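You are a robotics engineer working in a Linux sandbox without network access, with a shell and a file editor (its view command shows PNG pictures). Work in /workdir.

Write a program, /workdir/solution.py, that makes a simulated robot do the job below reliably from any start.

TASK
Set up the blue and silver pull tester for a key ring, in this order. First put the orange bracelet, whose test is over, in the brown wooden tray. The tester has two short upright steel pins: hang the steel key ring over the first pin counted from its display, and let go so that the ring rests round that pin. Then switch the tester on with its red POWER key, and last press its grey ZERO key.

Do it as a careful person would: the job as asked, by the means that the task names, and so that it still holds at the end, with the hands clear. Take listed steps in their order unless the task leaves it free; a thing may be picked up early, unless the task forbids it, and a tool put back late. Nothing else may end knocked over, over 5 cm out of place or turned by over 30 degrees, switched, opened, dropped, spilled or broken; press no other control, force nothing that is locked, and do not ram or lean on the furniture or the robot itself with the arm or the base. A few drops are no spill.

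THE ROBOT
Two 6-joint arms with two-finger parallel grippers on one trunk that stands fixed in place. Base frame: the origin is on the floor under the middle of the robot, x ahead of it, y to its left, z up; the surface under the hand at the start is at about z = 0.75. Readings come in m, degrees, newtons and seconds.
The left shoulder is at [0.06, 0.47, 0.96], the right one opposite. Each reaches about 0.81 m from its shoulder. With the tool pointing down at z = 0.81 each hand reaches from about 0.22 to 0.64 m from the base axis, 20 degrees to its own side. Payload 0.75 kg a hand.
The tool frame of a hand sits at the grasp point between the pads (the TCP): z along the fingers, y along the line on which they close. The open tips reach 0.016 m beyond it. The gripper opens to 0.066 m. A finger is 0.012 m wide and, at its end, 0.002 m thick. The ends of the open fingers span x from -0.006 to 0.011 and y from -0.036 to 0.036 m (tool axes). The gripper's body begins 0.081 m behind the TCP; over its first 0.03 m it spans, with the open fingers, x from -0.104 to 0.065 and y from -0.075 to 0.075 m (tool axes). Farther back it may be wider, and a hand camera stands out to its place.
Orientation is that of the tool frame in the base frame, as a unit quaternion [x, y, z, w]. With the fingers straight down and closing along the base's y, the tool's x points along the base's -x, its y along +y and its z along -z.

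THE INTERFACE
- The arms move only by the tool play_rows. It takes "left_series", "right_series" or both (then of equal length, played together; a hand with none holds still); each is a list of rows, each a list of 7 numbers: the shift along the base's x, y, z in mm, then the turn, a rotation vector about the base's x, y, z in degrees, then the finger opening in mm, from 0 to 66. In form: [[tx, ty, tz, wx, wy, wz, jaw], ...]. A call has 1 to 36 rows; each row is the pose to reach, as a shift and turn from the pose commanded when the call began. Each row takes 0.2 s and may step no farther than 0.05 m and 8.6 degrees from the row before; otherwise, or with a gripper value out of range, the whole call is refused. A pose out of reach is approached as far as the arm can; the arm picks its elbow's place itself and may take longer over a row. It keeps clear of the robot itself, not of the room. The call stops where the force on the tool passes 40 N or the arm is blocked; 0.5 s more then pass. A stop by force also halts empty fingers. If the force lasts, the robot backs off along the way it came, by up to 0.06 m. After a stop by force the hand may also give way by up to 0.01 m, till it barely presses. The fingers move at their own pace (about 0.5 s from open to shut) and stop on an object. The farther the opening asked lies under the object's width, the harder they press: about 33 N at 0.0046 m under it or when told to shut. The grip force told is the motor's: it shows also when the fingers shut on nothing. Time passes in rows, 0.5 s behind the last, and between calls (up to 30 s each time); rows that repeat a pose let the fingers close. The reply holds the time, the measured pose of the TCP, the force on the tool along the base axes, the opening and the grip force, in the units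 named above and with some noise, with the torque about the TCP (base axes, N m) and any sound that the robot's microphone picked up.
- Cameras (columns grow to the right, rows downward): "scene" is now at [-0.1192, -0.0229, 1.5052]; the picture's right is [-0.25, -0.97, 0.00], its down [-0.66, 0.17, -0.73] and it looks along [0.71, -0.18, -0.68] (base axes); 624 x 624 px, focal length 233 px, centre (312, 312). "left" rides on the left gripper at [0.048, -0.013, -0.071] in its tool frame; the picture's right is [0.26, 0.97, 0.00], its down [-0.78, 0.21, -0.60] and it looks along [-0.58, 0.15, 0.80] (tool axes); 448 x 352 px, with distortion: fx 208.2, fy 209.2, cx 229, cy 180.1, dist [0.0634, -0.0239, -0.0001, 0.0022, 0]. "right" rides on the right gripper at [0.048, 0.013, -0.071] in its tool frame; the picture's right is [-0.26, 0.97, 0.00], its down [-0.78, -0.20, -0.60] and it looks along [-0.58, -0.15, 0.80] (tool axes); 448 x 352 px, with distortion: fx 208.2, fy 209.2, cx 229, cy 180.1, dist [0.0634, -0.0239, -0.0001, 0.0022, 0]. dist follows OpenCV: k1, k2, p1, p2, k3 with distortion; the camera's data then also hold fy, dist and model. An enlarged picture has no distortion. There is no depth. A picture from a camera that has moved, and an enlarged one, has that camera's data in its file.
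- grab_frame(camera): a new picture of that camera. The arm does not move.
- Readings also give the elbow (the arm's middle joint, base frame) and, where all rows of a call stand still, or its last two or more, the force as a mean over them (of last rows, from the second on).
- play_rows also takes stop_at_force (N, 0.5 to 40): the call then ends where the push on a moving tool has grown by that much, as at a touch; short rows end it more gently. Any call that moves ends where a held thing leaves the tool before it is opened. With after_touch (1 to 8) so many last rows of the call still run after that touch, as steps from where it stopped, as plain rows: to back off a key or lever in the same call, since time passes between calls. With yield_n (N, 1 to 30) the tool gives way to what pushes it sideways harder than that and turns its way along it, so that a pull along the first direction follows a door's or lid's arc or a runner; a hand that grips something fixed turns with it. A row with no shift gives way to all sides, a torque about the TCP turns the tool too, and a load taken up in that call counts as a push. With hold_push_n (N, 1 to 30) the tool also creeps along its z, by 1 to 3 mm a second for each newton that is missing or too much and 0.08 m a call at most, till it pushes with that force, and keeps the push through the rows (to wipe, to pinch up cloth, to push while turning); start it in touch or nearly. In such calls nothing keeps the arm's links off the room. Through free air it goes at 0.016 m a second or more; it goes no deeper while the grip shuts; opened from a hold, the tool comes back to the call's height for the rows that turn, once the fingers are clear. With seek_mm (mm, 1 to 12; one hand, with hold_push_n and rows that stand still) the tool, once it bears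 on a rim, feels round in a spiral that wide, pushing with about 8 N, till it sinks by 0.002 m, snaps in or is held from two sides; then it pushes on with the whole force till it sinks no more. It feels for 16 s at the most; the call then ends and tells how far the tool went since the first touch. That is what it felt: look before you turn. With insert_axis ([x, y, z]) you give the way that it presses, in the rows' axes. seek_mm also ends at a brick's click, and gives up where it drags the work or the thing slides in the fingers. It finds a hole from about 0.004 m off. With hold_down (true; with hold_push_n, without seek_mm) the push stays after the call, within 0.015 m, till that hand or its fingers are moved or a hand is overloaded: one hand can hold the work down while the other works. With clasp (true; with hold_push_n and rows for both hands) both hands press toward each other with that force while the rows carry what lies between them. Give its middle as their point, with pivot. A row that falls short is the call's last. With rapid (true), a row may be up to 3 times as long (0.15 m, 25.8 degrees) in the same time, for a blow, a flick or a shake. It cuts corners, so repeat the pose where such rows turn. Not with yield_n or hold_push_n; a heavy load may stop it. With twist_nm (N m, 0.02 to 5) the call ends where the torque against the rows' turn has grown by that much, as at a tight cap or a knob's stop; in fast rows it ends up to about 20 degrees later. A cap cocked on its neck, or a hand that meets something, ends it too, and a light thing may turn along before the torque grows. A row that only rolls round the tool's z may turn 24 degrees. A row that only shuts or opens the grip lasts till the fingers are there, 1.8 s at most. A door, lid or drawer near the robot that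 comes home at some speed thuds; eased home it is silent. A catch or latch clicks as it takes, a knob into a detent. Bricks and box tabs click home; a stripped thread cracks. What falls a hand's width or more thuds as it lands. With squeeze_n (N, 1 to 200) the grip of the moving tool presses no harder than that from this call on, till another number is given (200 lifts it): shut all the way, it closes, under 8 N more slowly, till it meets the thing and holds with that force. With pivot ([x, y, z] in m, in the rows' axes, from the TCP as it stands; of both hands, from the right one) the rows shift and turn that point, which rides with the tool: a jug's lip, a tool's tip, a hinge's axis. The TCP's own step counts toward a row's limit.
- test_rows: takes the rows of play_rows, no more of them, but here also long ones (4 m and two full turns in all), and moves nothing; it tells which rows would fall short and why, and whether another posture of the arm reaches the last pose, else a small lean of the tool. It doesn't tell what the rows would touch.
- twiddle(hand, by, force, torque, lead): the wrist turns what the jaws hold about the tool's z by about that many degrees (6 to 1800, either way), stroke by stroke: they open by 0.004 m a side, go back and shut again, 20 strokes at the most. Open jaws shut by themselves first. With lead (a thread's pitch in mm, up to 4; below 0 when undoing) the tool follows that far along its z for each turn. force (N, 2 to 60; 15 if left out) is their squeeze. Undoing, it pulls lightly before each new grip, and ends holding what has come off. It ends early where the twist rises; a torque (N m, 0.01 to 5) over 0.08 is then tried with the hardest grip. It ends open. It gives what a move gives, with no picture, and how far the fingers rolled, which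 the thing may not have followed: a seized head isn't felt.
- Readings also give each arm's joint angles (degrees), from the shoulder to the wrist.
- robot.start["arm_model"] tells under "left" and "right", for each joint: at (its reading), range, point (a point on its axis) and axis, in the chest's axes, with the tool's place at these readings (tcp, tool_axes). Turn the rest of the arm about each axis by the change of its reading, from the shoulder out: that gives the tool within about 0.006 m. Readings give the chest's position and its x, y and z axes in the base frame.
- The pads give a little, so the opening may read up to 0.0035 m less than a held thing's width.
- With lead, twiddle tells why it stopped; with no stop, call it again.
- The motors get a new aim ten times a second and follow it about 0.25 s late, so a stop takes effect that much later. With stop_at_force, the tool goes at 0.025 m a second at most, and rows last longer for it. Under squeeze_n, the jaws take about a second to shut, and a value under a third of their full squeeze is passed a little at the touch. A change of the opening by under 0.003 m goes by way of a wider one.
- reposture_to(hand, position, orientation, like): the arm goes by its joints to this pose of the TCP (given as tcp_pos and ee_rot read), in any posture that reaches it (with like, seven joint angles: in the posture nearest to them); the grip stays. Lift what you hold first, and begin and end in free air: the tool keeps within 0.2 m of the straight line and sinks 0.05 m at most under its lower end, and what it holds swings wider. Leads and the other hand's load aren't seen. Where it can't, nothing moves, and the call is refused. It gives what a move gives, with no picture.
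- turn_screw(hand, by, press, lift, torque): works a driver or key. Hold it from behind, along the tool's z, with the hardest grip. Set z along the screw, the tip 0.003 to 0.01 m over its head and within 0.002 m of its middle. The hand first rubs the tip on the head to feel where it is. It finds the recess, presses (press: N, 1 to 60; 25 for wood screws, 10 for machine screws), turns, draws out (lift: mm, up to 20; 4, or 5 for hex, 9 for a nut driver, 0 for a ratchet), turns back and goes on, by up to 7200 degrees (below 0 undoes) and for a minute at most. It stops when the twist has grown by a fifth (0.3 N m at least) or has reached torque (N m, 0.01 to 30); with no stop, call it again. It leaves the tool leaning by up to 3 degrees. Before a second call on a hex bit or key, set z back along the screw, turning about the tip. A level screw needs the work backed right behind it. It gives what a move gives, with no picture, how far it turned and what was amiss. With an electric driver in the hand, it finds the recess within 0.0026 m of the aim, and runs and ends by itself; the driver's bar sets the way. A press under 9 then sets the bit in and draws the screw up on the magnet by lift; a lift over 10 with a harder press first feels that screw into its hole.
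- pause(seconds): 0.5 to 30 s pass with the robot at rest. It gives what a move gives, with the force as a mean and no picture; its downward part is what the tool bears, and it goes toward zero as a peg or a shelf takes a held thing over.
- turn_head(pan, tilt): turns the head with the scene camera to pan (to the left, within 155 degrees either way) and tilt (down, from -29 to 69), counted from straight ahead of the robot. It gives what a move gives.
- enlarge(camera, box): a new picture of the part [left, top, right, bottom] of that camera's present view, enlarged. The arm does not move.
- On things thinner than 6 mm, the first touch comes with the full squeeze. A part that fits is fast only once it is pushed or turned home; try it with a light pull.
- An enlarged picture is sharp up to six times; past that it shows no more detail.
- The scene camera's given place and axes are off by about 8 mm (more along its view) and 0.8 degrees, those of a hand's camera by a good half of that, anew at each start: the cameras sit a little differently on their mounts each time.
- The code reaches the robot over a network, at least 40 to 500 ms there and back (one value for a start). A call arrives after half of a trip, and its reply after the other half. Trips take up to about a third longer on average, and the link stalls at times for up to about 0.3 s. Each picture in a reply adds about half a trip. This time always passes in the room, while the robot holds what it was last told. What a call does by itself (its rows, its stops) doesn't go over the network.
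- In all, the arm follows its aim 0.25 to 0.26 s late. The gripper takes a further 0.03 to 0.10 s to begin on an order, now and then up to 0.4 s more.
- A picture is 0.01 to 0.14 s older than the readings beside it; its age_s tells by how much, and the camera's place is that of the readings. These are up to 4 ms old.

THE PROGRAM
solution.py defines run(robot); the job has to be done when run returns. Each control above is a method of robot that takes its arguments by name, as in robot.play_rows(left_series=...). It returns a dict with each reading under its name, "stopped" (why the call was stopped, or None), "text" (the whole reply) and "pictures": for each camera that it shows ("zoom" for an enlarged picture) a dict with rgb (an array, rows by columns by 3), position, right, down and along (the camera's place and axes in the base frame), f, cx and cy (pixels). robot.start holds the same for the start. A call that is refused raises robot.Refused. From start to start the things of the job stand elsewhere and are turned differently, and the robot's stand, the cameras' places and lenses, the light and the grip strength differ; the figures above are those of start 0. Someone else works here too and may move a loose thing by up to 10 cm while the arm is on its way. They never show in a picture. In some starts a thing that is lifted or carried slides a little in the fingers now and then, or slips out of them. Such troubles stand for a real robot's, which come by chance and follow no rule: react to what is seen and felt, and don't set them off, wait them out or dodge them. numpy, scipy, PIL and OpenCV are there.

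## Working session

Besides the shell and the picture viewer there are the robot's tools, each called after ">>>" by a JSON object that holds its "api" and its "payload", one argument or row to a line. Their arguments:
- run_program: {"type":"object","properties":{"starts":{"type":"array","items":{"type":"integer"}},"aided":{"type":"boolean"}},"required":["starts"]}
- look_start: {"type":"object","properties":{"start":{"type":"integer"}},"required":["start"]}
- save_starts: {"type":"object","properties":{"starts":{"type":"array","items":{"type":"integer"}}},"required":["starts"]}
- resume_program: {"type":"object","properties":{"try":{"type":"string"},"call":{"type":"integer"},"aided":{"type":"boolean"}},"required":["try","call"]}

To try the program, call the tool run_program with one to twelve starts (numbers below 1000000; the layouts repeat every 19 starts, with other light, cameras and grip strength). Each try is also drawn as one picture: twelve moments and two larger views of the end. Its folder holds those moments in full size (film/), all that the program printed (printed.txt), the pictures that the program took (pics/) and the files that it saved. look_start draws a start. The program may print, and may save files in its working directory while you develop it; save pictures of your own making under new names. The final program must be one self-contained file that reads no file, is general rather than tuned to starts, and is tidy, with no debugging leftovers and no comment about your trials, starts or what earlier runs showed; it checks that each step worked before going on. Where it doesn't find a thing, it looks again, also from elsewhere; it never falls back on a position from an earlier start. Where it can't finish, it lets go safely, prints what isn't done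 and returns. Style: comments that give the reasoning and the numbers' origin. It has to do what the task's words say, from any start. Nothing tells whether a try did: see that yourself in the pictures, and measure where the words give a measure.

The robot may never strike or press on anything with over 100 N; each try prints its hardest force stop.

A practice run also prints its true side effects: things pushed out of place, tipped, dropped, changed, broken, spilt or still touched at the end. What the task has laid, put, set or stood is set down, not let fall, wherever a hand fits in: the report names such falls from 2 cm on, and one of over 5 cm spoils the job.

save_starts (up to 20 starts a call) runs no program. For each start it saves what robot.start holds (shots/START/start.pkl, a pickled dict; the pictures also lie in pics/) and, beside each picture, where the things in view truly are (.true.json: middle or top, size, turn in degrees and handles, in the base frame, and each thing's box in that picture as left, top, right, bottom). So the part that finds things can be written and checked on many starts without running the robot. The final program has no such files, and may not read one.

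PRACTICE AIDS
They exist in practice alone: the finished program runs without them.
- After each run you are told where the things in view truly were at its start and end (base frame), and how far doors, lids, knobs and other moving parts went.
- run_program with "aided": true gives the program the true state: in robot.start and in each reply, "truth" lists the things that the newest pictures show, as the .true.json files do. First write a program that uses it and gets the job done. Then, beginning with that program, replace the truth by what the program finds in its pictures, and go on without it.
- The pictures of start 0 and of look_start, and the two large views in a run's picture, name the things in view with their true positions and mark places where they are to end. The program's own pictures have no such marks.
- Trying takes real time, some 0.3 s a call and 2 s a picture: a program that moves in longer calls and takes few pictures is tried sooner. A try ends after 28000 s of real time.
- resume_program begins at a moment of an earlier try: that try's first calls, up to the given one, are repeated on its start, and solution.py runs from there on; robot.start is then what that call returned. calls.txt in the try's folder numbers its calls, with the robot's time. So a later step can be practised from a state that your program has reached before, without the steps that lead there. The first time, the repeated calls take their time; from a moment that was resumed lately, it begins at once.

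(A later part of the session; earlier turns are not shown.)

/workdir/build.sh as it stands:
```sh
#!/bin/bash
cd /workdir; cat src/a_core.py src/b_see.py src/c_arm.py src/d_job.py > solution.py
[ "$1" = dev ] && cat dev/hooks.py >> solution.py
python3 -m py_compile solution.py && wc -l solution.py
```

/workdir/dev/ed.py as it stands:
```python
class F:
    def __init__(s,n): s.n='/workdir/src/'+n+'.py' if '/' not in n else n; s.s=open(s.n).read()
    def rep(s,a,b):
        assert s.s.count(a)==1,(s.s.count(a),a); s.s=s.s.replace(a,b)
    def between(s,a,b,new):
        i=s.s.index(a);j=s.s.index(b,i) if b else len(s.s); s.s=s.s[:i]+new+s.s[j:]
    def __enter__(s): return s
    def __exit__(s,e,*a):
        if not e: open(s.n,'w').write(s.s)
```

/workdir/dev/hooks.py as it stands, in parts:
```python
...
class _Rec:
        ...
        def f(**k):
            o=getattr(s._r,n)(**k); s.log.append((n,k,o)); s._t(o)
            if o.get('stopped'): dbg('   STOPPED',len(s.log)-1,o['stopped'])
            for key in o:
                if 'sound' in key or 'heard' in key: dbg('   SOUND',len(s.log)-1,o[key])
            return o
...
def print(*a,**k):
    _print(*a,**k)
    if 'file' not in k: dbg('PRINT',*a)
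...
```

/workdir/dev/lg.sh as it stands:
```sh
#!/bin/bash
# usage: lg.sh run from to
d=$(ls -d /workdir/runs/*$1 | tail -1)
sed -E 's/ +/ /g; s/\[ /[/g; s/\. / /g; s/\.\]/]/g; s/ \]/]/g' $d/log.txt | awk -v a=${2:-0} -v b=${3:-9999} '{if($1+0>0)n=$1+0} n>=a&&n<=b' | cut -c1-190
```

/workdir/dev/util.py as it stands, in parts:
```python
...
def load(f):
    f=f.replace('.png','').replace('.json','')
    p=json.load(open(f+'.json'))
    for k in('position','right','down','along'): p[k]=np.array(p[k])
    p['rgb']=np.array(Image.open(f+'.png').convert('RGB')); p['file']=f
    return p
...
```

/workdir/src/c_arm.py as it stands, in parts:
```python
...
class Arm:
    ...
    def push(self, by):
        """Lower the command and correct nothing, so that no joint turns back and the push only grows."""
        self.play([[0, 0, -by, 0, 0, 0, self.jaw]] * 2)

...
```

>>> {"api": "run_program", "payload": {
  "starts": [22,24,26,28,29,30,31,33],
  "aided": true
}}

```text
start 22: the program ran to its end; ended at 363 s after 225 calls; force stops 0; side effects: none; picture: runs/023_start22/film.png
truly, at the start (base frame, m): orange bracelet middle [0.32, -0.182, 0.759], turned -26.0 degrees; wooden tray top [0.715, -0.28, 0.754], turned -90.0 degrees; large key ring middle [0.234, 0.084, 0.752], turned -8.0 degrees; tester pins top [0.525, 0.08, 0.768], turned -90.0 degrees; tester power key middle [0.501, 0.202, 0.798], slid to -0.0 (shut 0.0, open 0.002); tester zero key middle [0.501, 0.17, 0.798], slid to -0.0 (shut 0.0, open 0.002); counter clear key middle [0.506, -0.164, 0.787], slid to -0.0 (shut 0.0, open 0.002); tester slide middle [0.525, -0.003, 0.789], slid to -0.0 (shut 0.0, open 0.045); counter add key middle [0.506, -0.196, 0.787], slid to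 -0.0 (shut 0.0, open 0.002); tally counter middle [0.52, -0.18, 0.767], turned -90.0 degrees; fuser plunger middle [0.6, 0.33, 0.886], slid to -0.0 (shut 0.0, open 0.022); black buckle middle [0.528, -0.316, 0.754], turned -20.0 degrees; jig slider middle [0.685, 0.0, 0.783], slid to 0.0 (shut 0.0, open 0.08); blue zip pull middle [0.485, 0.388, 0.754], turned -85.0 degrees; bracelet jig middle [0.685, 0.02, 0.784], turned -90.0 degrees
truly, at the end (base frame, m): orange bracelet middle [0.741, -0.254, 0.764], turned -88.0 degrees; wooden tray top [0.715, -0.28, 0.754], turned -90.0 degrees; large key ring middle [0.529, 0.095, 0.77], turned 79.0 degrees; tester pins top [0.525, 0.08, 0.768], turned -90.0 degrees; tester power key middle [0.501, 0.202, 0.798], slid to -0.0 (shut 0.0, open 0.002); tester zero key middle [0.501, 0.17, 0.798], slid to -0.0 (shut 0.0, open 0.002); order card middle [0.31, 0.7, 0.75], turned -86.0 degrees; rubber stamp middle [0.5, 0.64, 0.789], turned -80.0 degrees; length of olive paracord middle [0.478, -0.643, 0.752]; length of olive paracord middle [0.466, -0.663, 0.752]; fuser power key middle [0.57, 0.475, 0.792], slid to -0.0 (shut 0.0, open 0.002); lighter button middle [0.348, -0.786, 0.755], slid to -0.0 (shut 0.0, open 0.004); yellow lighter middle [0.313, -0.795, 0.756], turned -177.0 degrees; blue zip pull middle [0.485, 0.388, 0.754], turned -85.0 degrees; ink pad middle [0.43, 0.78, 0.757], turned -90.0 degrees; length of olive paracord middle [0.53, -0.604, 0.752]
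truly, parts that move: tester power key slides from 0 (shut) to 2 (open) mm: -0 at the start, -0 to 1.5 on the way, -0 at the end; tester zero key slides from 0 (shut) to 2 (open) mm: -0 at the start, -0 to 1.5 on the way, -0 at the end; counter clear key slides from 0 (shut) to 2 (open) mm: -0 at the start, -0 to -0 on the way, -0 at the end; tester slide slides from 0 (shut) to 45 (open) mm: -0 at the start, -0 to -0 on the way, -0 at the end; counter add key slides from 0 (shut) to 2 (open) mm: -0 at the start, -0 to -0 on the way, -0 at the end; fuser plunger slides from 0 (shut) to 22 (open) mm: -0 at the start, -0 to -0 on the way, -0 at the end; jig slider slides from 0 (shut) to 80 (open) mm: 0 at the start, 0 to 0 on the way, 0 at the end; fuser power key slides from 0 (shut) to 2 (open) mm: -0 at the start, -0 to -0 on the way, -0 at the end
Trouble: stopped in row 2 (left hand): the held thing left the tool; the commanded pose is now the measured one
Trouble: stopped in row 4 (left hand): the held thing left the tool; the commanded pose is now the measured one
All four steps are done.

start 24: the program ran to its end; ended at 238 s after 150 calls; force stops 0; side effects: none; picture: runs/023_start24/film.png
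truly, at the start (base frame, m): orange bracelet middle [0.253, -0.06, 0.759], turned 58.0 degrees; wooden tray top [0.715, -0.28, 0.754], turned -90.0 degrees; large key ring middle [0.359, 0.139, 0.752], turned 175.0 degrees; tester pins top [0.525, 0.08, 0.768], turned -90.0 degrees; tester power key middle [0.501, 0.202, 0.798], slid to -0.0 (shut 0.0, open 0.002); tester zero key middle [0.501, 0.17, 0.798], slid to -0.0 (shut 0.0, open 0.002); counter clear key middle [0.506, -0.164, 0.787], slid to -0.0 (shut 0.0, open 0.002); fuser plunger middle [0.6, 0.33, 0.886], slid to -0.0 (shut 0.0, open 0.022); counter add key middle [0.506, -0.196, 0.787], slid to -0.0 (shut 0.0, open 0.002); tally counter middle [0.52, -0.18, 0.767], turned -90.0 degrees; tester slide middle [0.525, -0.003, 0.789], slid to -0.0 (shut 0.0, open 0.045); blue zip pull middle [0.485, 0.388, 0.754], turned -85.0 degrees; black buckle middle [0.528, -0.316, 0.754], turned -20.0 degrees; cord end fuser middle [0.6, 0.4, 0.813], turned -90.0 degrees; black buckle tongue middle [0.522, -0.332, 0.754], turned -20.0 degrees; fuser power key middle [0.57, 0.475, 0.792], slid to -0.0 (shut 0.0, open 0.002)
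truly, at the end (base frame, m): orange bracelet middle [0.75, -0.244, 0.764], turned -55.0 degrees; wooden tray top [0.716, -0.28, 0.754], turned -90.0 degrees; large key ring middle [0.53, 0.092, 0.77], turned 177.0 degrees; tester pins top [0.525, 0.08, 0.768], turned -90.0 degrees; tester power key middle [0.501, 0.202, 0.798], slid to -0.0 (shut 0.0, open 0.002); tester zero key middle [0.501, 0.17, 0.798], slid to -0.0 (shut 0.0, open 0.002); order card middle [0.31, 0.7, 0.75], turned -86.0 degrees; rubber stamp middle [0.5, 0.64, 0.789], turned -80.0 degrees; length of olive paracord middle [0.478, -0.643, 0.752]; fuser power key middle [0.57, 0.475, 0.792], slid to -0.0 (shut 0.0, open 0.002); length of olive paracord middle [0.466, -0.663, 0.752]; blue zip pull middle [0.485, 0.388, 0.754], turned -85.0 degrees; ink pad middle [0.43, 0.78, 0.757], turned -90.0 degrees; lighter button middle [0.348, -0.786, 0.755], slid to -0.0 (shut 0.0, open 0.004); yellow lighter middle [0.313, -0.795, 0.756], turned -177.0 degrees; length of olive paracord middle [0.53, -0.604, 0.752]
truly, parts that move: tester power key slides from 0 (shut) to 2 (open) mm: -0 at the start, -0 to 1.5 on the way, -0 at the end; tester zero key slides from 0 (shut) to 2 (open) mm: -0 at the start, -0 to 1.5 on the way, -0 at the end; counter clear key slides from 0 (shut) to 2 (open) mm: -0 at the start, -0 to -0 on the way, -0 at the end; fuser plunger slides from 0 (shut) to 22 (open) mm: -0 at the start, -0 to -0 on the way, -0 at the end; counter add key slides from 0 (shut) to 2 (open) mm: -0 at the start, -0 to -0 on the way, -0 at the end; tester slide slides from 0 (shut) to 45 (open) mm: -0 at the start, -0 to -0 on the way, -0 at the end; fuser power key slides from 0 (shut) to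 2 (open) mm: -0 at the start, -0 to -0 on the way, -0 at the end; jig slider slides from 0 (shut) to 80 (open) mm: 0 at the start, 0 to 0 on the way, 0 at the end
All four steps are done.

start 26: the program ran to its end; ended at 257 s after 196 calls; force stops 0; side effects: none; picture: runs/023_start26/film.png
truly, at the start (base frame, m): orange bracelet middle [0.339, -0.03, 0.759], turned -120.0 degrees; wooden tray top [0.665, -0.28, 0.754], turned -90.0 degrees; large key ring middle [0.277, 0.223, 0.752], turned -4.0 degrees; tester pins top [0.475, 0.08, 0.768], turned -90.0 degrees; tester power key middle [0.451, 0.202, 0.798], slid to -0.0 (shut 0.0, open 0.002); tester zero key middle [0.451, 0.17, 0.798], slid to -0.0 (shut 0.0, open 0.002); tester slide middle [0.475, -0.003, 0.789], slid to -0.0 (shut 0.0, open 0.045); counter clear key middle [0.456, -0.164, 0.787], slid to -0.0 (shut 0.0, open 0.002); fuser plunger middle [0.55, 0.33, 0.886], slid to -0.0 (shut 0.0, open 0.022); counter add key middle [0.456, -0.196, 0.787], slid to -0.0 (shut 0.0, open 0.002); tally counter middle [0.47, -0.18, 0.767], turned -90.0 degrees; blue zip pull middle [0.435, 0.388, 0.754], turned -85.0 degrees; jig slider middle [0.635, 0.0, 0.783], slid to 0.0 (shut 0.0, open 0.08); cord end fuser middle [0.55, 0.4, 0.813], turned -90.0 degrees; bracelet jig middle [0.635, 0.02, 0.784], turned -90.0 degrees; black buckle middle [0.478, -0.316, 0.754], turned -20.0 degrees
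truly, at the end (base frame, m): orange bracelet middle [0.694, -0.245, 0.764], turned -166.0 degrees; wooden tray top [0.664, -0.279, 0.754], turned -90.0 degrees; large key ring middle [0.479, 0.094, 0.77], turned -2.0 degrees; tester pins top [0.475, 0.08, 0.768], turned -90.0 degrees; tester power key middle [0.451, 0.202, 0.798], slid to -0.0 (shut 0.0, open 0.002); tester zero key middle [0.451, 0.17, 0.798], slid to -0.0 (shut 0.0, open 0.002); rubber stamp middle [0.45, 0.64, 0.789], turned -80.0 degrees; order card middle [0.26, 0.7, 0.75], turned -86.0 degrees; fuser power key middle [0.52, 0.475, 0.792], slid to -0.0 (shut 0.0, open 0.002); length of olive paracord middle [0.428, -0.643, 0.752]; length of olive paracord middle [0.416, -0.663, 0.752]; fuser plunger middle [0.55, 0.33, 0.886], slid to -0.0 (shut 0.0, open 0.022); blue zip pull middle [0.435, 0.388, 0.754], turned -85.0 degrees; ink pad middle [0.38, 0.78, 0.757], turned -90.0 degrees; length of olive paracord middle [0.479, -0.605, 0.752]; lighter button middle [0.298, -0.786, 0.755], slid to -0.0 (shut 0.0, open 0.004)
truly, parts that move: tester power key slides from 0 (shut) to 2 (open) mm: -0 at the start, -0 to 1.5 on the way, -0 at the end; tester zero key slides from 0 (shut) to 2 (open) mm: -0 at the start, -0 to 1.5 on the way, -0 at the end; tester slide slides from 0 (shut) to 45 (open) mm: -0 at the start, -0 to -0 on the way, -0 at the end; counter clear key slides from 0 (shut) to 2 (open) mm: -0 at the start, -0 to -0 on the way, -0 at the end; fuser plunger slides from 0 (shut) to 22 (open) mm: -0 at the start, -0 to -0 on the way, -0 at the end; counter add key slides from 0 (shut) to 2 (open) mm: -0 at the start, -0 to -0 on the way, -0 at the end; jig slider slides from 0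 (shut) to 80 (open) mm: 0 at the start, 0 to 0 on the way, 0 at the end; fuser power key slides from 0 (shut) to 2 (open) mm: -0 at the start, -0 to -0 on the way, -0 at the end
Trouble: stopped in row 3 (left hand): the held thing left the tool; the commanded pose is now the measured one
Trouble: stopped in row 4 (left hand): the held thing left the tool; the commanded pose is now the measured one
All four steps are done.

start 28: the program ran to its end; ended at 272 s after 151 calls; force stops 0; side effects: none; picture: runs/023_start28/film.png
truly, at the start (base frame, m): orange bracelet middle [0.359, -0.11, 0.759], turned -165.0 degrees; wooden tray top [0.715, -0.33, 0.754], turned -90.0 degrees; large key ring middle [0.296, 0.054, 0.752], turned -144.0 degrees; tester pins top [0.525, 0.03, 0.768], turned -90.0 degrees; tester power key middle [0.501, 0.152, 0.798], slid to -0.0 (shut 0.0, open 0.002); tester zero key middle [0.501, 0.12, 0.798], slid to -0.0 (shut 0.0, open 0.002); fuser plunger middle [0.6, 0.28, 0.886], slid to -0.0 (shut 0.0, open 0.022); tester slide middle [0.525, -0.053, 0.789], slid to -0.0 (shut 0.0, open 0.045); blue zip pull middle [0.485, 0.338, 0.754], turned -85.0 degrees; counter clear key middle [0.506, -0.214, 0.787], slid to -0.0 (shut 0.0, open 0.002); counter add key middle [0.506, -0.246, 0.787], slid to -0.0 (shut 0.0, open 0.002); cord end fuser middle [0.6, 0.35, 0.813], turned -90.0 degrees; tally counter middle [0.52, -0.23, 0.767], turned -90.0 degrees
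truly, at the end (base frame, m): orange bracelet middle [0.745, -0.296, 0.764], turned 141.0 degrees; wooden tray top [0.713, -0.33, 0.754], turned -90.0 degrees; large key ring middle [0.525, 0.042, 0.77], turned -137.0 degrees; tester pins top [0.525, 0.03, 0.768], turned -90.0 degrees; tester power key middle [0.501, 0.152, 0.798], slid to -0.0 (shut 0.0, open 0.002); tester zero key middle [0.501, 0.12, 0.798], slid to -0.0 (shut 0.0, open 0.002); order card middle [0.31, 0.65, 0.75], turned -86.0 degrees; rubber stamp middle [0.5, 0.59, 0.789], turned -80.0 degrees; ink pad middle [0.43, 0.73, 0.757], turned -90.0 degrees; length of olive paracord middle [0.478, -0.693, 0.752]; fuser power key middle [0.57, 0.425, 0.792], slid to -0.0 (shut 0.0, open 0.002); length of olive paracord middle [0.466, -0.713, 0.752]; length of olive paracord middle [0.529, -0.655, 0.752]; blue zip pull middle [0.485, 0.338, 0.754], turned -85.0 degrees; blotted order slip middle [0.535, 0.75, 0.751], its own corners [[0.501, 0.815, 0.75], [0.494, 0.688, 0.75], [0.57, 0.684, 0.75], [0.576, 0.811, 0.751]], 100% lying open; lighter button middle [0.348, -0.836, 0.755], slid to -0.0 (shut 0.0, open 0.004)
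truly, parts that move: tester power key slides from 0 (shut) to 2 (open) mm: -0 at the start, -0 to 1.5 on the way, -0 at the end; tester zero key slides from 0 (shut) to 2 (open) mm: -0 at the start, -0 to 1.5 on the way, -0 at the end; fuser plunger slides from 0 (shut) to 22 (open) mm: -0 at the start, -0 to -0 on the way, -0 at the end; tester slide slides from 0 (shut) to 45 (open) mm: -0 at the start, -0 to -0 on the way, -0 at the end; counter clear key slides from 0 (shut) to 2 (open) mm: -0 at the start, -0 to -0 on the way, -0 at the end; counter add key slides from 0 (shut) to 2 (open) mm: -0 at the start, -0 to -0 on the way, -0 at the end; fuser power key slides from 0 (shut) to 2 (open) mm: -0 at the start, -0 to -0 on the way, -0 at the end; black buckle left prong turns from 0 (shut) to 11 (open) degrees: -0 at the start, -0 to -0 on the way, -0 at the end
All four steps are done.

start 29: the program ran to its end; ended at 192 s after 137 calls; force stops 0; side effects: none; picture: runs/023_start29/film.png
truly, at the start (base frame, m): orange bracelet middle [0.347, -0.258, 0.759], turned -136.0 degrees; wooden tray top [0.665, -0.28, 0.754], turned -90.0 degrees; large key ring middle [0.318, 0.188, 0.752], turned 122.0 degrees; tester pins top [0.475, 0.08, 0.768], turned -90.0 degrees; tester power key middle [0.451, 0.202, 0.798], slid to -0.0 (shut 0.0, open 0.002); tester zero key middle [0.451, 0.17, 0.798], slid to -0.0 (shut 0.0, open 0.002); fuser plunger middle [0.55, 0.33, 0.886], slid to -0.0 (shut 0.0, open 0.022); counter clear key middle [0.456, -0.164, 0.787], slid to -0.0 (shut 0.0, open 0.002); counter add key middle [0.456, -0.196, 0.787], slid to -0.0 (shut 0.0, open 0.002); tester slide middle [0.475, -0.003, 0.789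], slid to -0.0 (shut 0.0, open 0.045); blue zip pull middle [0.435, 0.388, 0.754], turned -85.0 degrees; tally counter middle [0.47, -0.18, 0.767], turned -90.0 degrees; cord end fuser middle [0.55, 0.4, 0.813], turned -90.0 degrees; fuser power key middle [0.52, 0.475, 0.792], slid to -0.0 (shut 0.0, open 0.002); black buckle middle [0.478, -0.316, 0.754], turned -20.0 degrees; black buckle tongue middle [0.472, -0.332, 0.754], turned -20.0 degrees
truly, at the end (base frame, m): orange bracelet middle [0.689, -0.252, 0.764], turned 173.0 degrees; wooden tray top [0.665, -0.28, 0.754], turned -90.0 degrees; large key ring middle [0.478, 0.095, 0.77], turned 133.0 degrees; tester pins top [0.475, 0.08, 0.768], turned -90.0 degrees; tester power key middle [0.451, 0.202, 0.798], slid to -0.0 (shut 0.0, open 0.002); tester zero key middle [0.451, 0.17, 0.798], slid to -0.0 (shut 0.0, open 0.002); rubber stamp middle [0.45, 0.64, 0.789], turned -80.0 degrees; order card middle [0.26, 0.7, 0.75], turned -86.0 degrees; fuser power key middle [0.52, 0.475, 0.792], slid to -0.0 (shut 0.0, open 0.002); length of olive paracord middle [0.428, -0.643, 0.752]; length of olive paracord middle [0.416, -0.663, 0.752]; fuser plunger middle [0.55, 0.33, 0.886], slid to -0.0 (shut 0.0, open 0.022); blue zip pull middle [0.435, 0.388, 0.754], turned -85.0 degrees; length of olive paracord middle [0.479, -0.605, 0.752]; ink pad middle [0.38, 0.78, 0.757], turned -90.0 degrees; lighter button middle [0.298, -0.786, 0.755], slid to -0.0 (shut 0.0, open 0.004)
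truly, parts that move: tester power key slides from 0 (shut) to 2 (open) mm: -0 at the start, -0 to 1.5 on the way, -0 at the end; tester zero key slides from 0 (shut) to 2 (open) mm: -0 at the start, -0 to 1.5 on the way, -0 at the end; fuser plunger slides from 0 (shut) to 22 (open) mm: -0 at the start, -0 to -0 on the way, -0 at the end; counter clear key slides from 0 (shut) to 2 (open) mm: -0 at the start, -0 to -0 on the way, -0 at the end; counter add key slides from 0 (shut) to 2 (open) mm: -0 at the start, -0 to -0 on the way, -0 at the end; tester slide slides from 0 (shut) to 45 (open) mm: -0 at the start, -0 to -0 on the way, -0 at the end; fuser power key slides from 0 (shut) to 2 (open) mm: -0 at the start, -0 to -0 on the way, -0 at the end; black buckle left prong turns from 0 (shut) to 11 (open) degrees: -0 at the start, -0 to -0 on the way, -0 at the end
All four steps are done.

start 30: the program ran to its end; ended at 400 s after 255 calls; force stops 0; side effects: none; picture: runs/023_start30/film.png
truly, at the start (base frame, m): orange bracelet middle [0.23, -0.248, 0.759], turned -47.0 degrees; wooden tray top [0.665, -0.33, 0.754], turned -90.0 degrees; large key ring middle [0.273, 0.074, 0.752], turned -25.0 degrees; tester pins top [0.475, 0.03, 0.768], turned -90.0 degrees; tester power key middle [0.451, 0.152, 0.798], slid to -0.0 (shut 0.0, open 0.002); tester zero key middle [0.451, 0.12, 0.798], slid to -0.0 (shut 0.0, open 0.002); tester slide middle [0.475, -0.053, 0.789], slid to -0.0 (shut 0.0, open 0.045); counter clear key middle [0.456, -0.214, 0.787], slid to -0.0 (shut 0.0, open 0.002); counter add key middle [0.456, -0.246, 0.787], slid to -0.0 (shut 0.0, open 0.002); tally counter middle [0.47, -0.23, 0.767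], turned -90.0 degrees; jig slider middle [0.635, -0.05, 0.783], slid to 0.0 (shut 0.0, open 0.08); fuser plunger middle [0.55, 0.28, 0.886], slid to -0.0 (shut 0.0, open 0.022); black buckle middle [0.478, -0.366, 0.754], turned -20.0 degrees; bracelet jig middle [0.635, -0.03, 0.784], turned -90.0 degrees; black buckle tongue middle [0.472, -0.382, 0.754], turned -20.0 degrees; tan zip pull middle [0.59, -0.337, 0.759], turned -96.0 degrees
truly, at the end (base frame, m): orange bracelet middle [0.699, -0.291, 0.764], turned -168.0 degrees; wooden tray top [0.665, -0.33, 0.754], turned -90.0 degrees; large key ring middle [0.479, 0.04, 0.77], turned 157.0 degrees; tester pins top [0.475, 0.03, 0.768], turned -90.0 degrees; tester power key middle [0.451, 0.152, 0.798], slid to -0.0 (shut 0.0, open 0.002); tester zero key middle [0.451, 0.12, 0.798], slid to -0.0 (shut 0.0, open 0.002); rubber stamp middle [0.45, 0.59, 0.789], turned -80.0 degrees; order card middle [0.26, 0.65, 0.75], turned -86.0 degrees; ink pad middle [0.38, 0.73, 0.757], turned -90.0 degrees; fuser power key middle [0.52, 0.425, 0.792], slid to -0.0 (shut 0.0, open 0.002); length of olive paracord middle [0.428, -0.693, 0.752]; length of olive paracord middle [0.416, -0.713, 0.752]; red bead middle [0.635, 0.647, 0.897], turned -90.0 degrees; length of olive paracord middle [0.48, -0.654, 0.752]; blue zip pull middle [0.435, 0.338, 0.754], turned -85.0 degrees; black buckle tongue middle [0.472, -0.382, 0.754], turned -20.0 degrees
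truly, parts that move: tester power key slides from 0 (shut) to 2 (open) mm: -0 at the start, -0 to 1.5 on the way, -0 at the end; tester zero key slides from 0 (shut) to 2 (open) mm: -0 at the start, -0 to 1.5 on the way, -0 at the end; tester slide slides from 0 (shut) to 45 (open) mm: -0 at the start, -0 to -0 on the way, -0 at the end; counter clear key slides from 0 (shut) to 2 (open) mm: -0 at the start, -0 to -0 on the way, -0 at the end; counter add key slides from 0 (shut) to 2 (open) mm: -0 at the start, -0 to -0 on the way, -0 at the end; jig slider slides from 0 (shut) to 80 (open) mm: 0 at the start, 0 to 0 on the way, 0 at the end; fuser plunger slides from 0 (shut) to 22 (open) mm: -0 at the start, -0 to -0 on the way, -0 at the end; fuser power key slides from 0 (shut) to 2 (open) mm: -0 at the start, -0 to -0 on the way, -0 at the end
Trouble: stopped in row 4 (left hand): the held thing left the tool; the commanded pose is now the measured one
Trouble: stopped in row 5 (left hand): the held thing left the tool; the commanded pose is now the measured one
All four steps are done.

start 31: the program ran to its end; ended at 207 s after 139 calls; force stops 0; side effects: none; picture: runs/023_start31/film.png
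truly, at the start (base frame, m): orange bracelet middle [0.315, -0.125, 0.759], turned -22.0 degrees; wooden tray top [0.665, -0.33, 0.754], turned -90.0 degrees; large key ring middle [0.322, 0.13, 0.752], turned 88.0 degrees; tester pins top [0.475, 0.03, 0.768], turned -90.0 degrees; tester power key middle [0.451, 0.152, 0.798], slid to -0.0 (shut 0.0, open 0.002); tester zero key middle [0.451, 0.12, 0.798], slid to -0.0 (shut 0.0, open 0.002); counter clear key middle [0.456, -0.214, 0.787], slid to -0.0 (shut 0.0, open 0.002); tester slide middle [0.475, -0.053, 0.789], slid to -0.0 (shut 0.0, open 0.045); counter add key middle [0.456, -0.246, 0.787], slid to -0.0 (shut 0.0, open 0.002); fuser plunger middle [0.55, 0.28, 0.886], slid to -0.0 (shut 0.0, open 0.022); tally counter middle [0.47, -0.23, 0.767], turned -90.0 degrees; blue zip pull middle [0.435, 0.338, 0.754], turned -85.0 degrees
truly, at the end (base frame, m): orange bracelet middle [0.692, -0.298, 0.764], turned -89.0 degrees; wooden tray top [0.665, -0.33, 0.754], turned -90.0 degrees; large key ring middle [0.479, 0.043, 0.77], turned 88.0 degrees; tester pins top [0.475, 0.03, 0.768], turned -90.0 degrees; tester power key middle [0.451, 0.152, 0.798], slid to -0.0 (shut 0.0, open 0.002); tester zero key middle [0.451, 0.12, 0.798], slid to -0.0 (shut 0.0, open 0.002); rubber stamp middle [0.45, 0.59, 0.789], turned -80.0 degrees; order card middle [0.26, 0.65, 0.75], turned -86.0 degrees; ink pad middle [0.38, 0.73, 0.757], turned -90.0 degrees; fuser power key middle [0.52, 0.425, 0.792], slid to -0.0 (shut 0.0, open 0.002); length of olive paracord middle [0.428, -0.693, 0.752]; length of olive paracord middle [0.416, -0.713, 0.752]; length of olive paracord middle [0.48, -0.654, 0.752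]; blue zip pull middle [0.435, 0.338, 0.754], turned -85.0 degrees; fuser plunger middle [0.55, 0.28, 0.886], slid to -0.0 (shut 0.0, open 0.022); length of olive paracord middle [0.537, -0.607, 0.752]
truly, parts that move: tester power key slides from 0 (shut) to 2 (open) mm: -0 at the start, -0 to 1.5 on the way, -0 at the end; tester zero key slides from 0 (shut) to 2 (open) mm: -0 at the start, -0 to 1.5 on the way, -0 at the end; counter clear key slides from 0 (shut) to 2 (open) mm: -0 at the start, -0 to -0 on the way, -0 at the end; tester slide slides from 0 (shut) to 45 (open) mm: -0 at the start, -0 to -0 on the way, -0 at the end; counter add key slides from 0 (shut) to 2 (open) mm: -0 at the start, -0 to -0 on the way, -0 at the end; fuser plunger slides from 0 (shut) to 22 (open) mm: -0 at the start, -0 to -0 on the way, -0 at the end; fuser power key slides from 0 (shut) to 2 (open) mm: -0 at the start, -0 to -0 on the way, -0 at the end; black buckle left prong turns from 0 (shut) to 11 (open) degrees: -0 at the start, -0 to -0 on the way, -0 at the end
All four steps are done.

start 33: the program ran to its end; ended at 224 s after 150 calls; force stops 0; side effects: none; picture: runs/023_start33/film.png
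truly, at the start (base frame, m): orange bracelet middle [0.246, -0.132, 0.759], turned -100.0 degrees; wooden tray top [0.715, -0.28, 0.754], turned -90.0 degrees; large key ring middle [0.376, 0.163, 0.752], turned 8.0 degrees; tester pins top [0.525, 0.08, 0.768], turned -90.0 degrees; tester power key middle [0.501, 0.202, 0.798], slid to -0.0 (shut 0.0, open 0.002); tester zero key middle [0.501, 0.17, 0.798], slid to -0.0 (shut 0.0, open 0.002); counter clear key middle [0.506, -0.164, 0.787], slid to -0.0 (shut 0.0, open 0.002); counter add key middle [0.506, -0.196, 0.787], slid to -0.0 (shut 0.0, open 0.002); tester slide middle [0.525, -0.003, 0.789], slid to -0.0 (shut 0.0, open 0.045); tally counter middle [0.52, -0.18, 0.767], turned -90.0 degrees; fuser plunger middle [0.6, 0.33, 0.886], slid to -0.0 (shut 0.0, open 0.022); black buckle middle [0.528, -0.316, 0.754], turned -20.0 degrees; jig slider middle [0.685, 0.0, 0.783], slid to 0.0 (shut 0.0, open 0.08); blue zip pull middle [0.485, 0.388, 0.754], turned -85.0 degrees
truly, at the end (base frame, m): orange bracelet middle [0.745, -0.255, 0.764], turned 128.0 degrees; wooden tray top [0.715, -0.278, 0.754], turned -90.0 degrees; large key ring middle [0.528, 0.093, 0.77], turned -3.0 degrees; tester pins top [0.525, 0.08, 0.768], turned -90.0 degrees; tester power key middle [0.501, 0.202, 0.798], slid to -0.0 (shut 0.0, open 0.002); tester zero key middle [0.501, 0.17, 0.798], slid to -0.0 (shut 0.0, open 0.002); order card middle [0.31, 0.7, 0.75], turned -86.0 degrees; rubber stamp middle [0.5, 0.64, 0.789], turned -80.0 degrees; length of olive paracord middle [0.478, -0.643, 0.752]; length of olive paracord middle [0.466, -0.663, 0.752]; fuser power key middle [0.57, 0.475, 0.792], slid to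 -0.0 (shut 0.0, open 0.002); blue zip pull middle [0.485, 0.388, 0.754], turned -85.0 degrees; lighter button middle [0.348, -0.786, 0.755], slid to -0.0 (shut 0.0, open 0.004); yellow lighter middle [0.313, -0.795, 0.756], turned -177.0 degrees; ink pad middle [0.43, 0.78, 0.757], turned -90.0 degrees; fuser plunger middle [0.6, 0.33, 0.886], slid to -0.0 (shut 0.0, open 0.022)
truly, parts that move: tester power key slides from 0 (shut) to 2 (open) mm: -0 at the start, -0 to 1.5 on the way, -0 at the end; tester zero key slides from 0 (shut) to 2 (open) mm: -0 at the start, -0 to 1.5 on the way, -0 at the end; counter clear key slides from 0 (shut) to 2 (open) mm: -0 at the start, -0 to -0 on the way, -0 at the end; counter add key slides from 0 (shut) to 2 (open) mm: -0 at the start, -0 to -0 on the way, -0 at the end; tester slide slides from 0 (shut) to 45 (open) mm: -0 at the start, -0 to -0 on the way, -0 at the end; fuser plunger slides from 0 (shut) to 22 (open) mm: -0 at the start, -0 to -0 on the way, -0 at the end; jig slider slides from 0 (shut) to 80 (open) mm: 0 at the start, 0 to 0 on the way, 0 at the end; fuser power key slides from 0 (shut) to 2 (open) mm: -0 at the start, -0 to -0 on the way, -0 at the end
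All four steps are done.
```

```bash
cd /workdir && python3 dev/grips.py 023 | sed -E 's/ +/ /g; s/\[ /[/g; s/\. / /g; s/\.\]/]/g; s/ \]/]/g; s/ \(left hand\)://' | cut -c1-150; for s in 22 26 30; do echo == $s; dev/lg.sh 023_start$s | grep -B1 -E "STOPPED" | cut -c1-150|grep -v STOPPED; dev/lg.sh 023_start$s | grep -E "manages True"; done
```

```text
023_22 92 h-145 n1 Fz 9.9 look [-3.8 -1.4] true [-1.9 0.6] hand [0 -0.3] after [-2.2 2.2] inhand w 30.1 0 stopped in row 2 @3
023_22 138 h-70 n1 Fz 10.2 look [-4.1 -0.4] true [-2.8 0.2] hand [0.3 2.3] after [0.1 0.9] inhand w 28.2 0 stopped in row 4 @1
023_22 165 h-70 n1 Fz 10.2 look [-6.3 -0.8] true [-4.6 -0.1] hand [1.2 -0.2] after [-6.5 1.5] inhand [-7.8 -0.9] w 28.5 0 ok
023_24 88 h-70 n1 Fz 8.3 look [-6.1 -1.3] true [-5.5 -0.5] hand [-0.6 -4.9] after [-5 1.1] inhand [-5.7 -1.1] w 28.3 0 ok
023_26 85 h-85 n1 Fz 2.8 look [-5.7 -2.3] true [-6.5 -2.1] hand [1.3 0.7] after [-7.5 0.2] inhand w 27.6 3 stopped in row 3 @1
023_26 110 h-85 n1 Fz 3.5 look [-6.8 -2.7] true [-7.2 -2.7] hand [0.8 0.7] after [-7.7 -0.4] inhand w 28.1 2 stopped in row 4 @1
023_26 134 h-85 n1 Fz 6.0 look [-4.7 -1.9] true [-6 -1.8] hand [0.3 -5.5] after [-5.6 -0.6] inhand [-2.7 -1.8] w 28.3 4 ok
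023_28 90 h-85 n1 Fz 7.5 look [-3 -1] true [-2.4 -1.5] hand [1.3 -2.9] after [-1.9 -0.9] inhand [-2.4 1.2] w 28.2 0 ok
023_29 79 h-70 n1 Fz 9.5 look [-5.3 -0.6] true [-6.5 -0.2] hand [1.9 -2.2] after [-4.6 0.5] inhand [-1.9 -0.9] w 28.2 2 ok
023_30 88 h-70 n1 Fz 8.7 look [-6.2 -1.9] true [-5.2 -0.5] hand [1.7 0.3] after [-6.3 1.2] inhand [-7 -0.1] w 30.2 0 stopped in row 4 @7
023_30 119 h-85 n1 Fz 8.9 look [-5.1 -1.9] true [-4.9 -0.7] hand [0.8 0.9] after [-3.6 0.2] inhand w 28.1 0 stopped in row 5 @2
023_30 148 h5 n1 Fz 11.3 look [-6.1 -0.8] true [-4.9 1.7] hand [-0.7 -1.6] after [-4.1 3.3] inhand w 28.1 1 ok
023_30 187 h-70 n1 Fz 11.5 look [-6 0.3] true [-5.5 1.5] hand [0.4 4.8] after [-5.5 0.9] inhand [-5.5 0.9] w 30.2 0 ok
023_31 81 h-70 n1 Fz 9.9 look [-6.8 -1.7] true [-3.9 -1.3] hand [-0.1 -5.1] after [-4.6 0.8] inhand [-6.8 -1.2] w 28.2 0 ok
023_33 91 h-70 n1 Fz 9.2 look [-6.3 -0.8] true [-7.8 -0.7] hand [0.1 2.5] after [-4.7 0.1] inhand [-3 -1] w 28.1 2 ok
== 22
94 move l [425.7 104.9 40] err [-0 -0 0.4] [2.1 -0.7 0.3] Fz 3.0 w 30.1 q [45 36 88 5 42 -28] obj [-2.7 1.3 -1.4] tilt 3
--
138 grip (0,) w 28.2 [428.9 95.7 2.7] Fz 7.1 obj [0.1 0.9 -0.7] tilt 0
17 manages True 85 [294.2 -167.4 33]
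78 manages True -145 [236.7 86.2 17]
123 manages True -70 [426.4 93.7 17]
150 manages True -70 [432.4 93.2 17]
== 26
85 grip (0,) w 27.6 [290 211.9 4.8] Fz 6.4 obj [-7.5 0.2 -2.8] tilt 3
--
110 grip (0,) w 28.1 [296.5 211.7 4.6] Fz 5.0 obj [-7.7 -0.4 -2.6] tilt 2
17 manages True 85 [312.8 -25.5 33]
73 manages True -85 [285.8 215.5 17]
97 manages True -85 [292.3 215.5 17]
122 manages True -85 [297.3 215 17]
== 30
94 locate True [0.3 -0.2 0.2 -0.9 -1.1 0.1] [-8.5 1.3 -0.6] [-0 -0 0]
--
120 move l [446.6 74.7 40] err [-3.8 1.6 -5.6] [0.4 0.5 -0.1] Fz -7.9 w 28.1 q [41 45 72 14 54 -51] obj [-3 0.3 -0.4] tilt 1
22 manages True 160 [207.3 -274.5 33]
74 manages True -70 [267.9 72.7 17]
104 manages True -85 [446.1 74.7 35]
132 manages True 5 [394.5 74.8 17]
172 manages True -70 [356.4 46.7 17]
```

View /workdir/runs/023_start30/film.png

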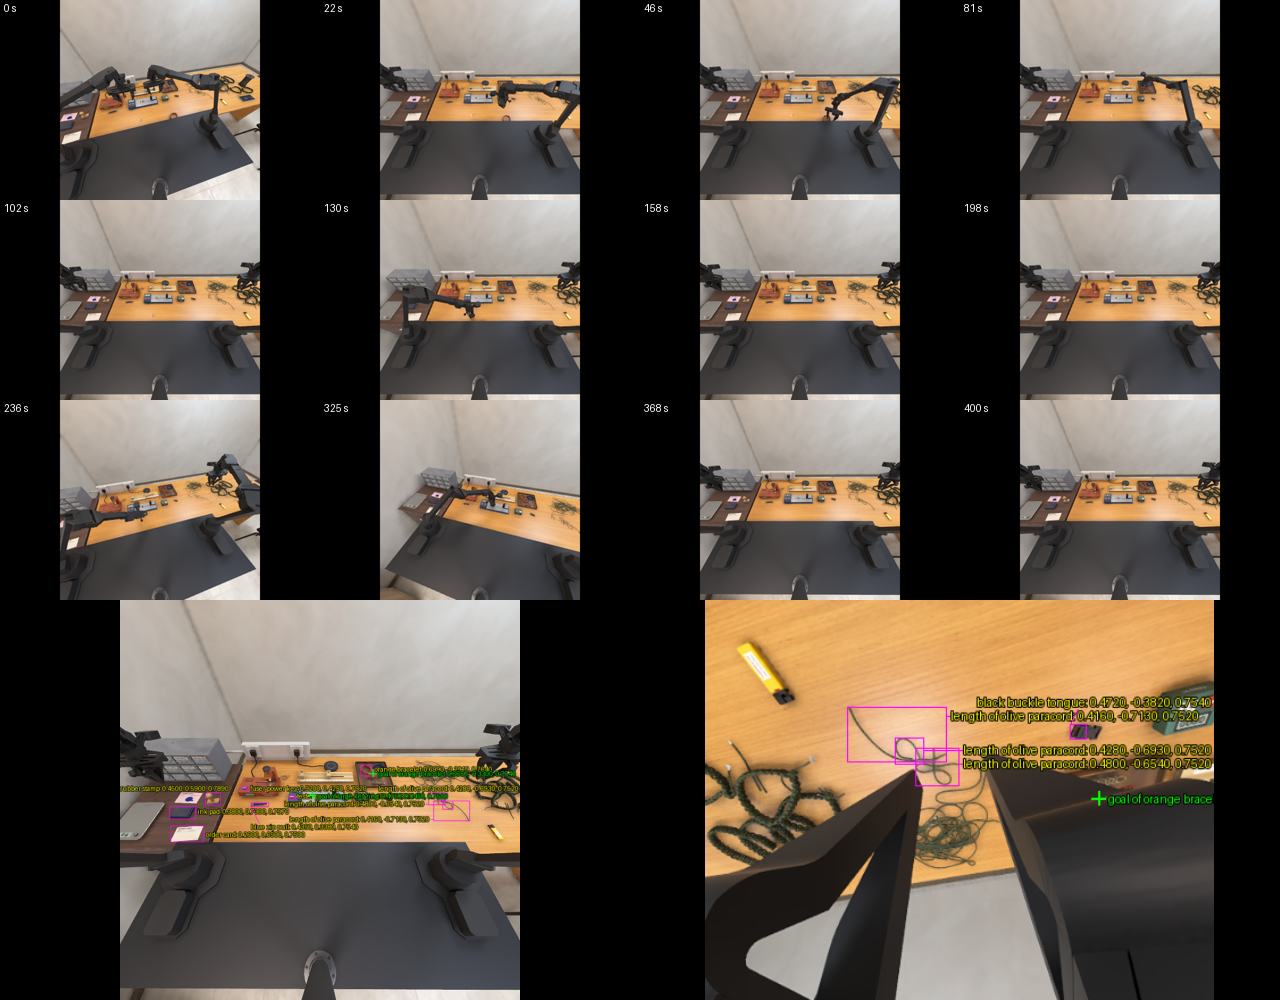

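```bash
cd /workdir && dev/lg.sh 023_start26 77 86 | cut -c1-150; dev/lg.sh 023_start26 102 111 | cut -c1-150;  dev/lg.sh 023_start26 128 135 | cut -c1-150; dev/lg.sh 023_start22 92 124 | grep -v "manages F" | cut -c1-150
```

```text
77 find ring 0.92 [287.5 217.5 0] err [1.1 -1.9] rel [2 -2]
78 move l [287.8 213.5 17] err [0.8 -0.9 -1.4] [-0 0.1 0.5] Fz 6.2 w 48.1 q [45 16 133 23 21 -64] obj [-6.9 -1.6 -13.6] tilt 0
79 move l [287.8 213.5 10.6] err [-2 0.9 -0.2] [-0 0.1 -0] Fz 6.6 w 48.1 q [45 17 134 24 20 -66] obj [-4.9 0.9 -8.5] tilt 0
80 move l [287.8 213.5 6.8] err [1.6 -0.9 -0.7] [-0 0.2 -0.4] Fz 5.7 w 48.1 q [45 18 133 25 20 -67] obj [-7 -2.6 -4.1] tilt 0
81 move l [287.8 213.5 4.1] err [-1.1 1.5 -0.6] [0.3 0 0.3] Fz 3.6 w 48.1 q [45 18 134 25 19 -66] obj [-4.4 0.1 -1.4] tilt 0
82 move l [287.8 213.5 1.4] err [-0.5 1 1.6] [0 -0.2 -0.8] Fz 16.9 w 49.0 q [45 18 134 26 18 -69] obj [-4.9 -0.4 -1.1] tilt 0
83 push -3.6 [289.2 213.1 4.2] Fz 2.8 obj [-6.5 -2.1 -2.2] tilt 0
83 touch_down 1.8 [289.2 213.1 4.2]
84 find ring 0.57 [286.4 218.6 1.4] err [-0.1 -0.8] rel [-2.5 1.5]
85 grip (0,) w 27.6 [290 211.9 4.8] Fz 6.4 obj [-7.5 0.2 -2.8] tilt 3
 STOPPED 86 stopped in row 3 (left hand): the held thing left the tool; the commanded pose is now the measured one
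PRINT Trouble: stopped in row 3 (left hand): the held thing left the tool; the commanded pose is now the measured one
102 move l [294.3 213.5 17] err [-0.1 -0.5 -0.4] [0.4 -0.2 0.3] Fz 7.1 w 47.8 q [45 16 132 21 21 -63] obj [-6.5 -1.2 -14.6] tilt 0
103 move l [294.3 213.5 11.6] err [-0.3 -0.6 0.7] [-0.1 -0.1 -0.4] Fz 6.9 w 47.8 q [44 17 132 23 21 -66] obj [-6.5 -1.1 -10.3] tilt 0
104 move l [294.3 213.5 7.9] err [0.3 -0.1 -0.1] [-0.4 0.1 0] Fz 5.3 w 47.8 q [44 18 133 25 20 -68] obj [-6 -1.8 -5.8] tilt 0
105 move l [294.3 213.5 5.2] err [1.4 -0.1 0.1] [0.2 0 0.1] Fz 5.9 w 47.8 q [44 19 132 24 20 -67] obj [-6.2 -2.7 -3.3] tilt 0
106 move l [294.3 213.5 3.3] err [-1.6 1.2 0.1] [-0 0 -0] Fz 4.9 w 47.8 q [44 19 133 26 19 -68] obj [-4.6 0.1 -1.4] tilt 0
107 move l [294.3 213.5 1.4] err [-1.1 1 1.5] [0.2 0.1 -0.5] Fz 16.1 w 48.8 q [44 19 133 25 19 -68] obj [-4.9 -0.5 -0.9] tilt 0
108 push -3.2 [295.7 212.4 4.2] Fz 3.5 obj [-7.1 -2.7 -2.2] tilt 0
108 touch_down 1.6 [295.7 212.4 4.2]
109 find ring 0.62 [292.4 218.9 1.4] err [-0 -0.4] rel [-3 2.5]
110 grip (0,) w 28.1 [296.5 211.7 4.6] Fz 5.0 obj [-7.7 -0.4 -2.6] tilt 2
 STOPPED 111 stopped in row 4 (left hand): the held thing left the tool; the commanded pose is now the measured one
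PRINT Trouble: stopped in row 4 (left hand): the held thing left the tool; the commanded pose is now the measured one
128 move l [299.3 214.5 9.3] err [0.8 -1.4 0.7] [-0.1 -0.3 0.3] Fz 6.8 w 48.3 q [44 18 132 23 20 -66] obj [-7.5 -1.9 -8] tilt 0
129 move l [299.3 214.5 6.5] err [0 -0.8 0.6] [-0.1 -0.1 0.1] Fz 6.4 w 48.3 q [44 19 132 24 20 -67] obj [-6.7 -1.3 -5.1] tilt 0
130 move l [299.3 214.5 4.8] err [1 0.7 -0.8] [-0.2 0.1 -0.2] Fz 5.4 w 48.3 q [43 19 132 26 20 -69] obj [-5.3 -2.5 -2] tilt 0
131 move l [299.3 214.5 2] err [0.5 -0.1 1.2] [-0.1 0 -0.2] Fz 10.1 w 48.3 q [43 19 132 25 20 -69] obj [-6 -2 -1.2] tilt 0
132 push -0.8 [299.8 214.5 3.2] Fz 6.0 obj [-6 -1.9 -1.2] tilt 0
132 touch_down 1.9 [299.8 214.5 3.2]
133 find ring 0.60 [297.5 219 0.4] err [0 -1.3] rel [-2 0.5]
134 grip (0,) w 28.3 [294.3 213.7 2.9] Fz 9.5 obj [-5.6 -0.6 0.1] tilt 4
135 move l [299.3 214.5 40] err [7.1 -1.8 -0.1] [-0.2 -0.5 0.1] Fz -11.4 w 28.3 q [43 13 130 18 26 -61] obj [-5.6 -0.4 -0.9] tilt 4
92 grip (0,) w 30.1 [237.8 88.2 2.1] Fz 8.0 obj [-2.2 2.2 -0.1] tilt 0
93 move l [237.7 88.7 40] err [-1.1 0.8 -4] [0.5 0.4 -0.3] Fz -9.8 w 30.1 q [59 29 103 19 50 -99] obj [-1.4 2 0] tilt 0
94 move l [425.7 104.9 40] err [-0 -0 0.4] [2.1 -0.7 0.3] Fz 3.0 w 30.1 q [45 36 88 5 42 -28] obj [-2.7 1.3 -1.4] tilt 3
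 STOPPED 95 stopped in row 2 (left hand): the held thing left the tool; the commanded pose is now the measured one
PRINT Trouble: stopped in row 2 (left hand): the held thing left the tool; the commanded pose is now the measured one
97 move l [425.7 104.9 40] err [0.5 -0.9 -1.1] [0.2 0 0] Fz -3.1 w 0.6 q [44 36 89 8 41 -31] obj [5.5 -2.6 -36.9] tilt 0
98 move l [425.7 104.9 40] err [-0.3 -0 -2] [0.3 0.1 0] Fz -6.7 w 0.6 q [44 36 89 8 41 -32] obj [6.7 -2.1 -36] tilt 0
99 move l [237.7 88.7 40] err [0.8 1.3 3.6] [-0 0.9 -0.2] Fz -7.5 w 0.6 q [59 28 103 20 51 -100] 
100 move l [238.5 90 38.6] err [-1.2 -0.6 3] [-0 0.1 0.1] Fz 7.0 w 0.6 q [59 28 103 20 51 -100] 
101 push 5.0 [237.2 88.6 35.5] Fz 5.2 
102 move l [238.5 90 30.5] err [-0.9 -0.3 0.1] [-0.1 0.2 -0.2] Fz 5.6 w 0.6 q [59 30 103 20 49 -101] 
103 move l [238.5 90 25.6] err [0.3 0.1 0.3] [-0.1 -0.1 -0] Fz 5.5 w 0.6 q [59 30 103 20 48 -101] 
104 move l [238.5 90 20.9] err [0.3 -1 0.2] [-0.2 -0.2 0] Fz 5.7 w 0.6 q [59 31 103 21 47 -101] 
105 move l [238.5 90 16.1] err [0.5 1.7 -0.3] [0.1 0.2 0.2] Fz 4.1 w 0.6 q [58 32 104 21 47 -102] 
106 move l [238.5 90 10.7] err [-0.5 1 -0.7] [0.2 0.2 -0.1] Fz 5.5 w 0.6 q [59 32 103 21 47 -102] 
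107 move l [238.5 90 6.6] err [-0.4 -1.4 1.3] [-0.1 -0.3 -0.3] Fz 6.4 w 0.6 q [59 33 103 21 46 -102] 
108 move l [238.5 90 5.3] err [-0.6 1.2 -1.4] [0 0 0.2] Fz 5.0 w 0.6 q [59 33 104 22 45 -103] 
109 move l [238.5 90 1.9] err [0.9 -0.7 0.4] [-0 -0.1 0.2] Fz 5.0 w 0.6 q [59 34 103 22 45 -103] 
110 move l [238.5 90 0.3] err [1 -1.2 1.9] [-0.3 -0.2 0.2] Fz 10.4 w 0.6 q [59 33 103 22 45 -103] 
111 push -1.0 [239.6 88.8 2.2] Fz 9.9 
111 touch_down 0.8 [239.6 88.8 2.2]
112 grip (16.6,) w 17.0 [239.5 88.8 2.3] Fz -0.1 
113 move l [239.5 88.8 120] err [0.6 -0.9 -3.1] [0.4 0.4 -0.5] Fz -10.2 w 17.0 q [59 21 98 17 62 -95] 
115 move l [304.1 567.6 300.2] err [1.2 -0.5 -0.9] [0.1 0.2 0] Fz -9.6 w 17.0 q [-19 -18 108 -2 90 -19] 
119 find ring 0.35 [511.9 -29.8 18] err [86.1 -127.7] rel [-19.6 -72.8]
119 ring_round_pin False
120 find ring 0.35 [511.9 -29.8 18] err [86.1 -127.7] rel [-19.6 -72.8]
121 find ring 0.86 [426 97.5 0] err [0.2 -0.5] rel [-24 97.5]
122 find ring 0.98 [425 97.5 0] err [-0.8 -0.5] rel [-1 0]
123 manages True -70 [426.4 93.7 17]
124 move l [419.5 112.5 120] err [1.6 4.3 -5.6] [0.1 0.7 0.1] Fz -1.2 w 48.0 q [44 30 82 3 60 -28] 
```

```bash
cd /workdir && PYTHONPATH=dev python3 - <<'E'
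from ed import F
with F('c_arm') as f:
    f.rep('''The arm gives 2.5 N for each mm at most.
        if self.upward_force > 9:
            self.push((8 - self.upward_force) / 2.5)
''','''The arm gives 5 N for each mm at most, so these steps do not lift it off.
        for _ in range(2):
            if self.upward_force > 9.5:
                self.push((8 - self.upward_force) / 5)
''')
with F('b_see') as f: f.s=f.s.rstrip('\n')+'\n\n\n'
E
./build.sh dev
cat > dev/res.py <<'E'
import sys,glob,pickle,numpy as np
np.set_printoptions(suppress=True,precision=0)
for d in sorted(glob.glob('runs/'+sys.argv[1]+'*')):
    L=pickle.load(open(d+'/rec.pkl','rb')); T0={};T={};F={'left':0,'right':0};jumps=[]
    for i,(n,k,o) in enumerate(L):
        for s in F:
            if s+'_force' in o: F[s]=max(F[s],np.linalg.norm(o[s+'_force']))
        seen=set()
        for t in o.get('truth') or []:
            if 'paracord' in t['name'] or 'bead' in t['name'] or t['name'] in seen: continue
            seen.add(t['name'])
            p=np.array(t.get('centre',t.get('top')))*1000; T0.setdefault(t['name'],p); T[t['name']]=p
    print(d[5:],'F',{s:round(f) for s,f in F.items()},{n:str(T[n]-T0[n]) for n in T if np.linalg.norm(T[n]-T0[n])>3 and n not in('orange bracelet','large key ring')})
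E
python3 dev/res.py 023
```

```text
1148 solution.py
023_start22 F {'left': 29, 'right': 31} {}
023_start24 F {'left': 27, 'right': 31} {}
023_start26 F {'left': 26, 'right': 26} {}
023_start28 F {'left': 29, 'right': 30} {}
023_start29 F {'left': 21, 'right': 27} {}
023_start30 F {'left': 29, 'right': 27} {}
023_start31 F {'left': 26, 'right': 23} {}
023_start33 F {'left': 29, 'right': 30} {}
```

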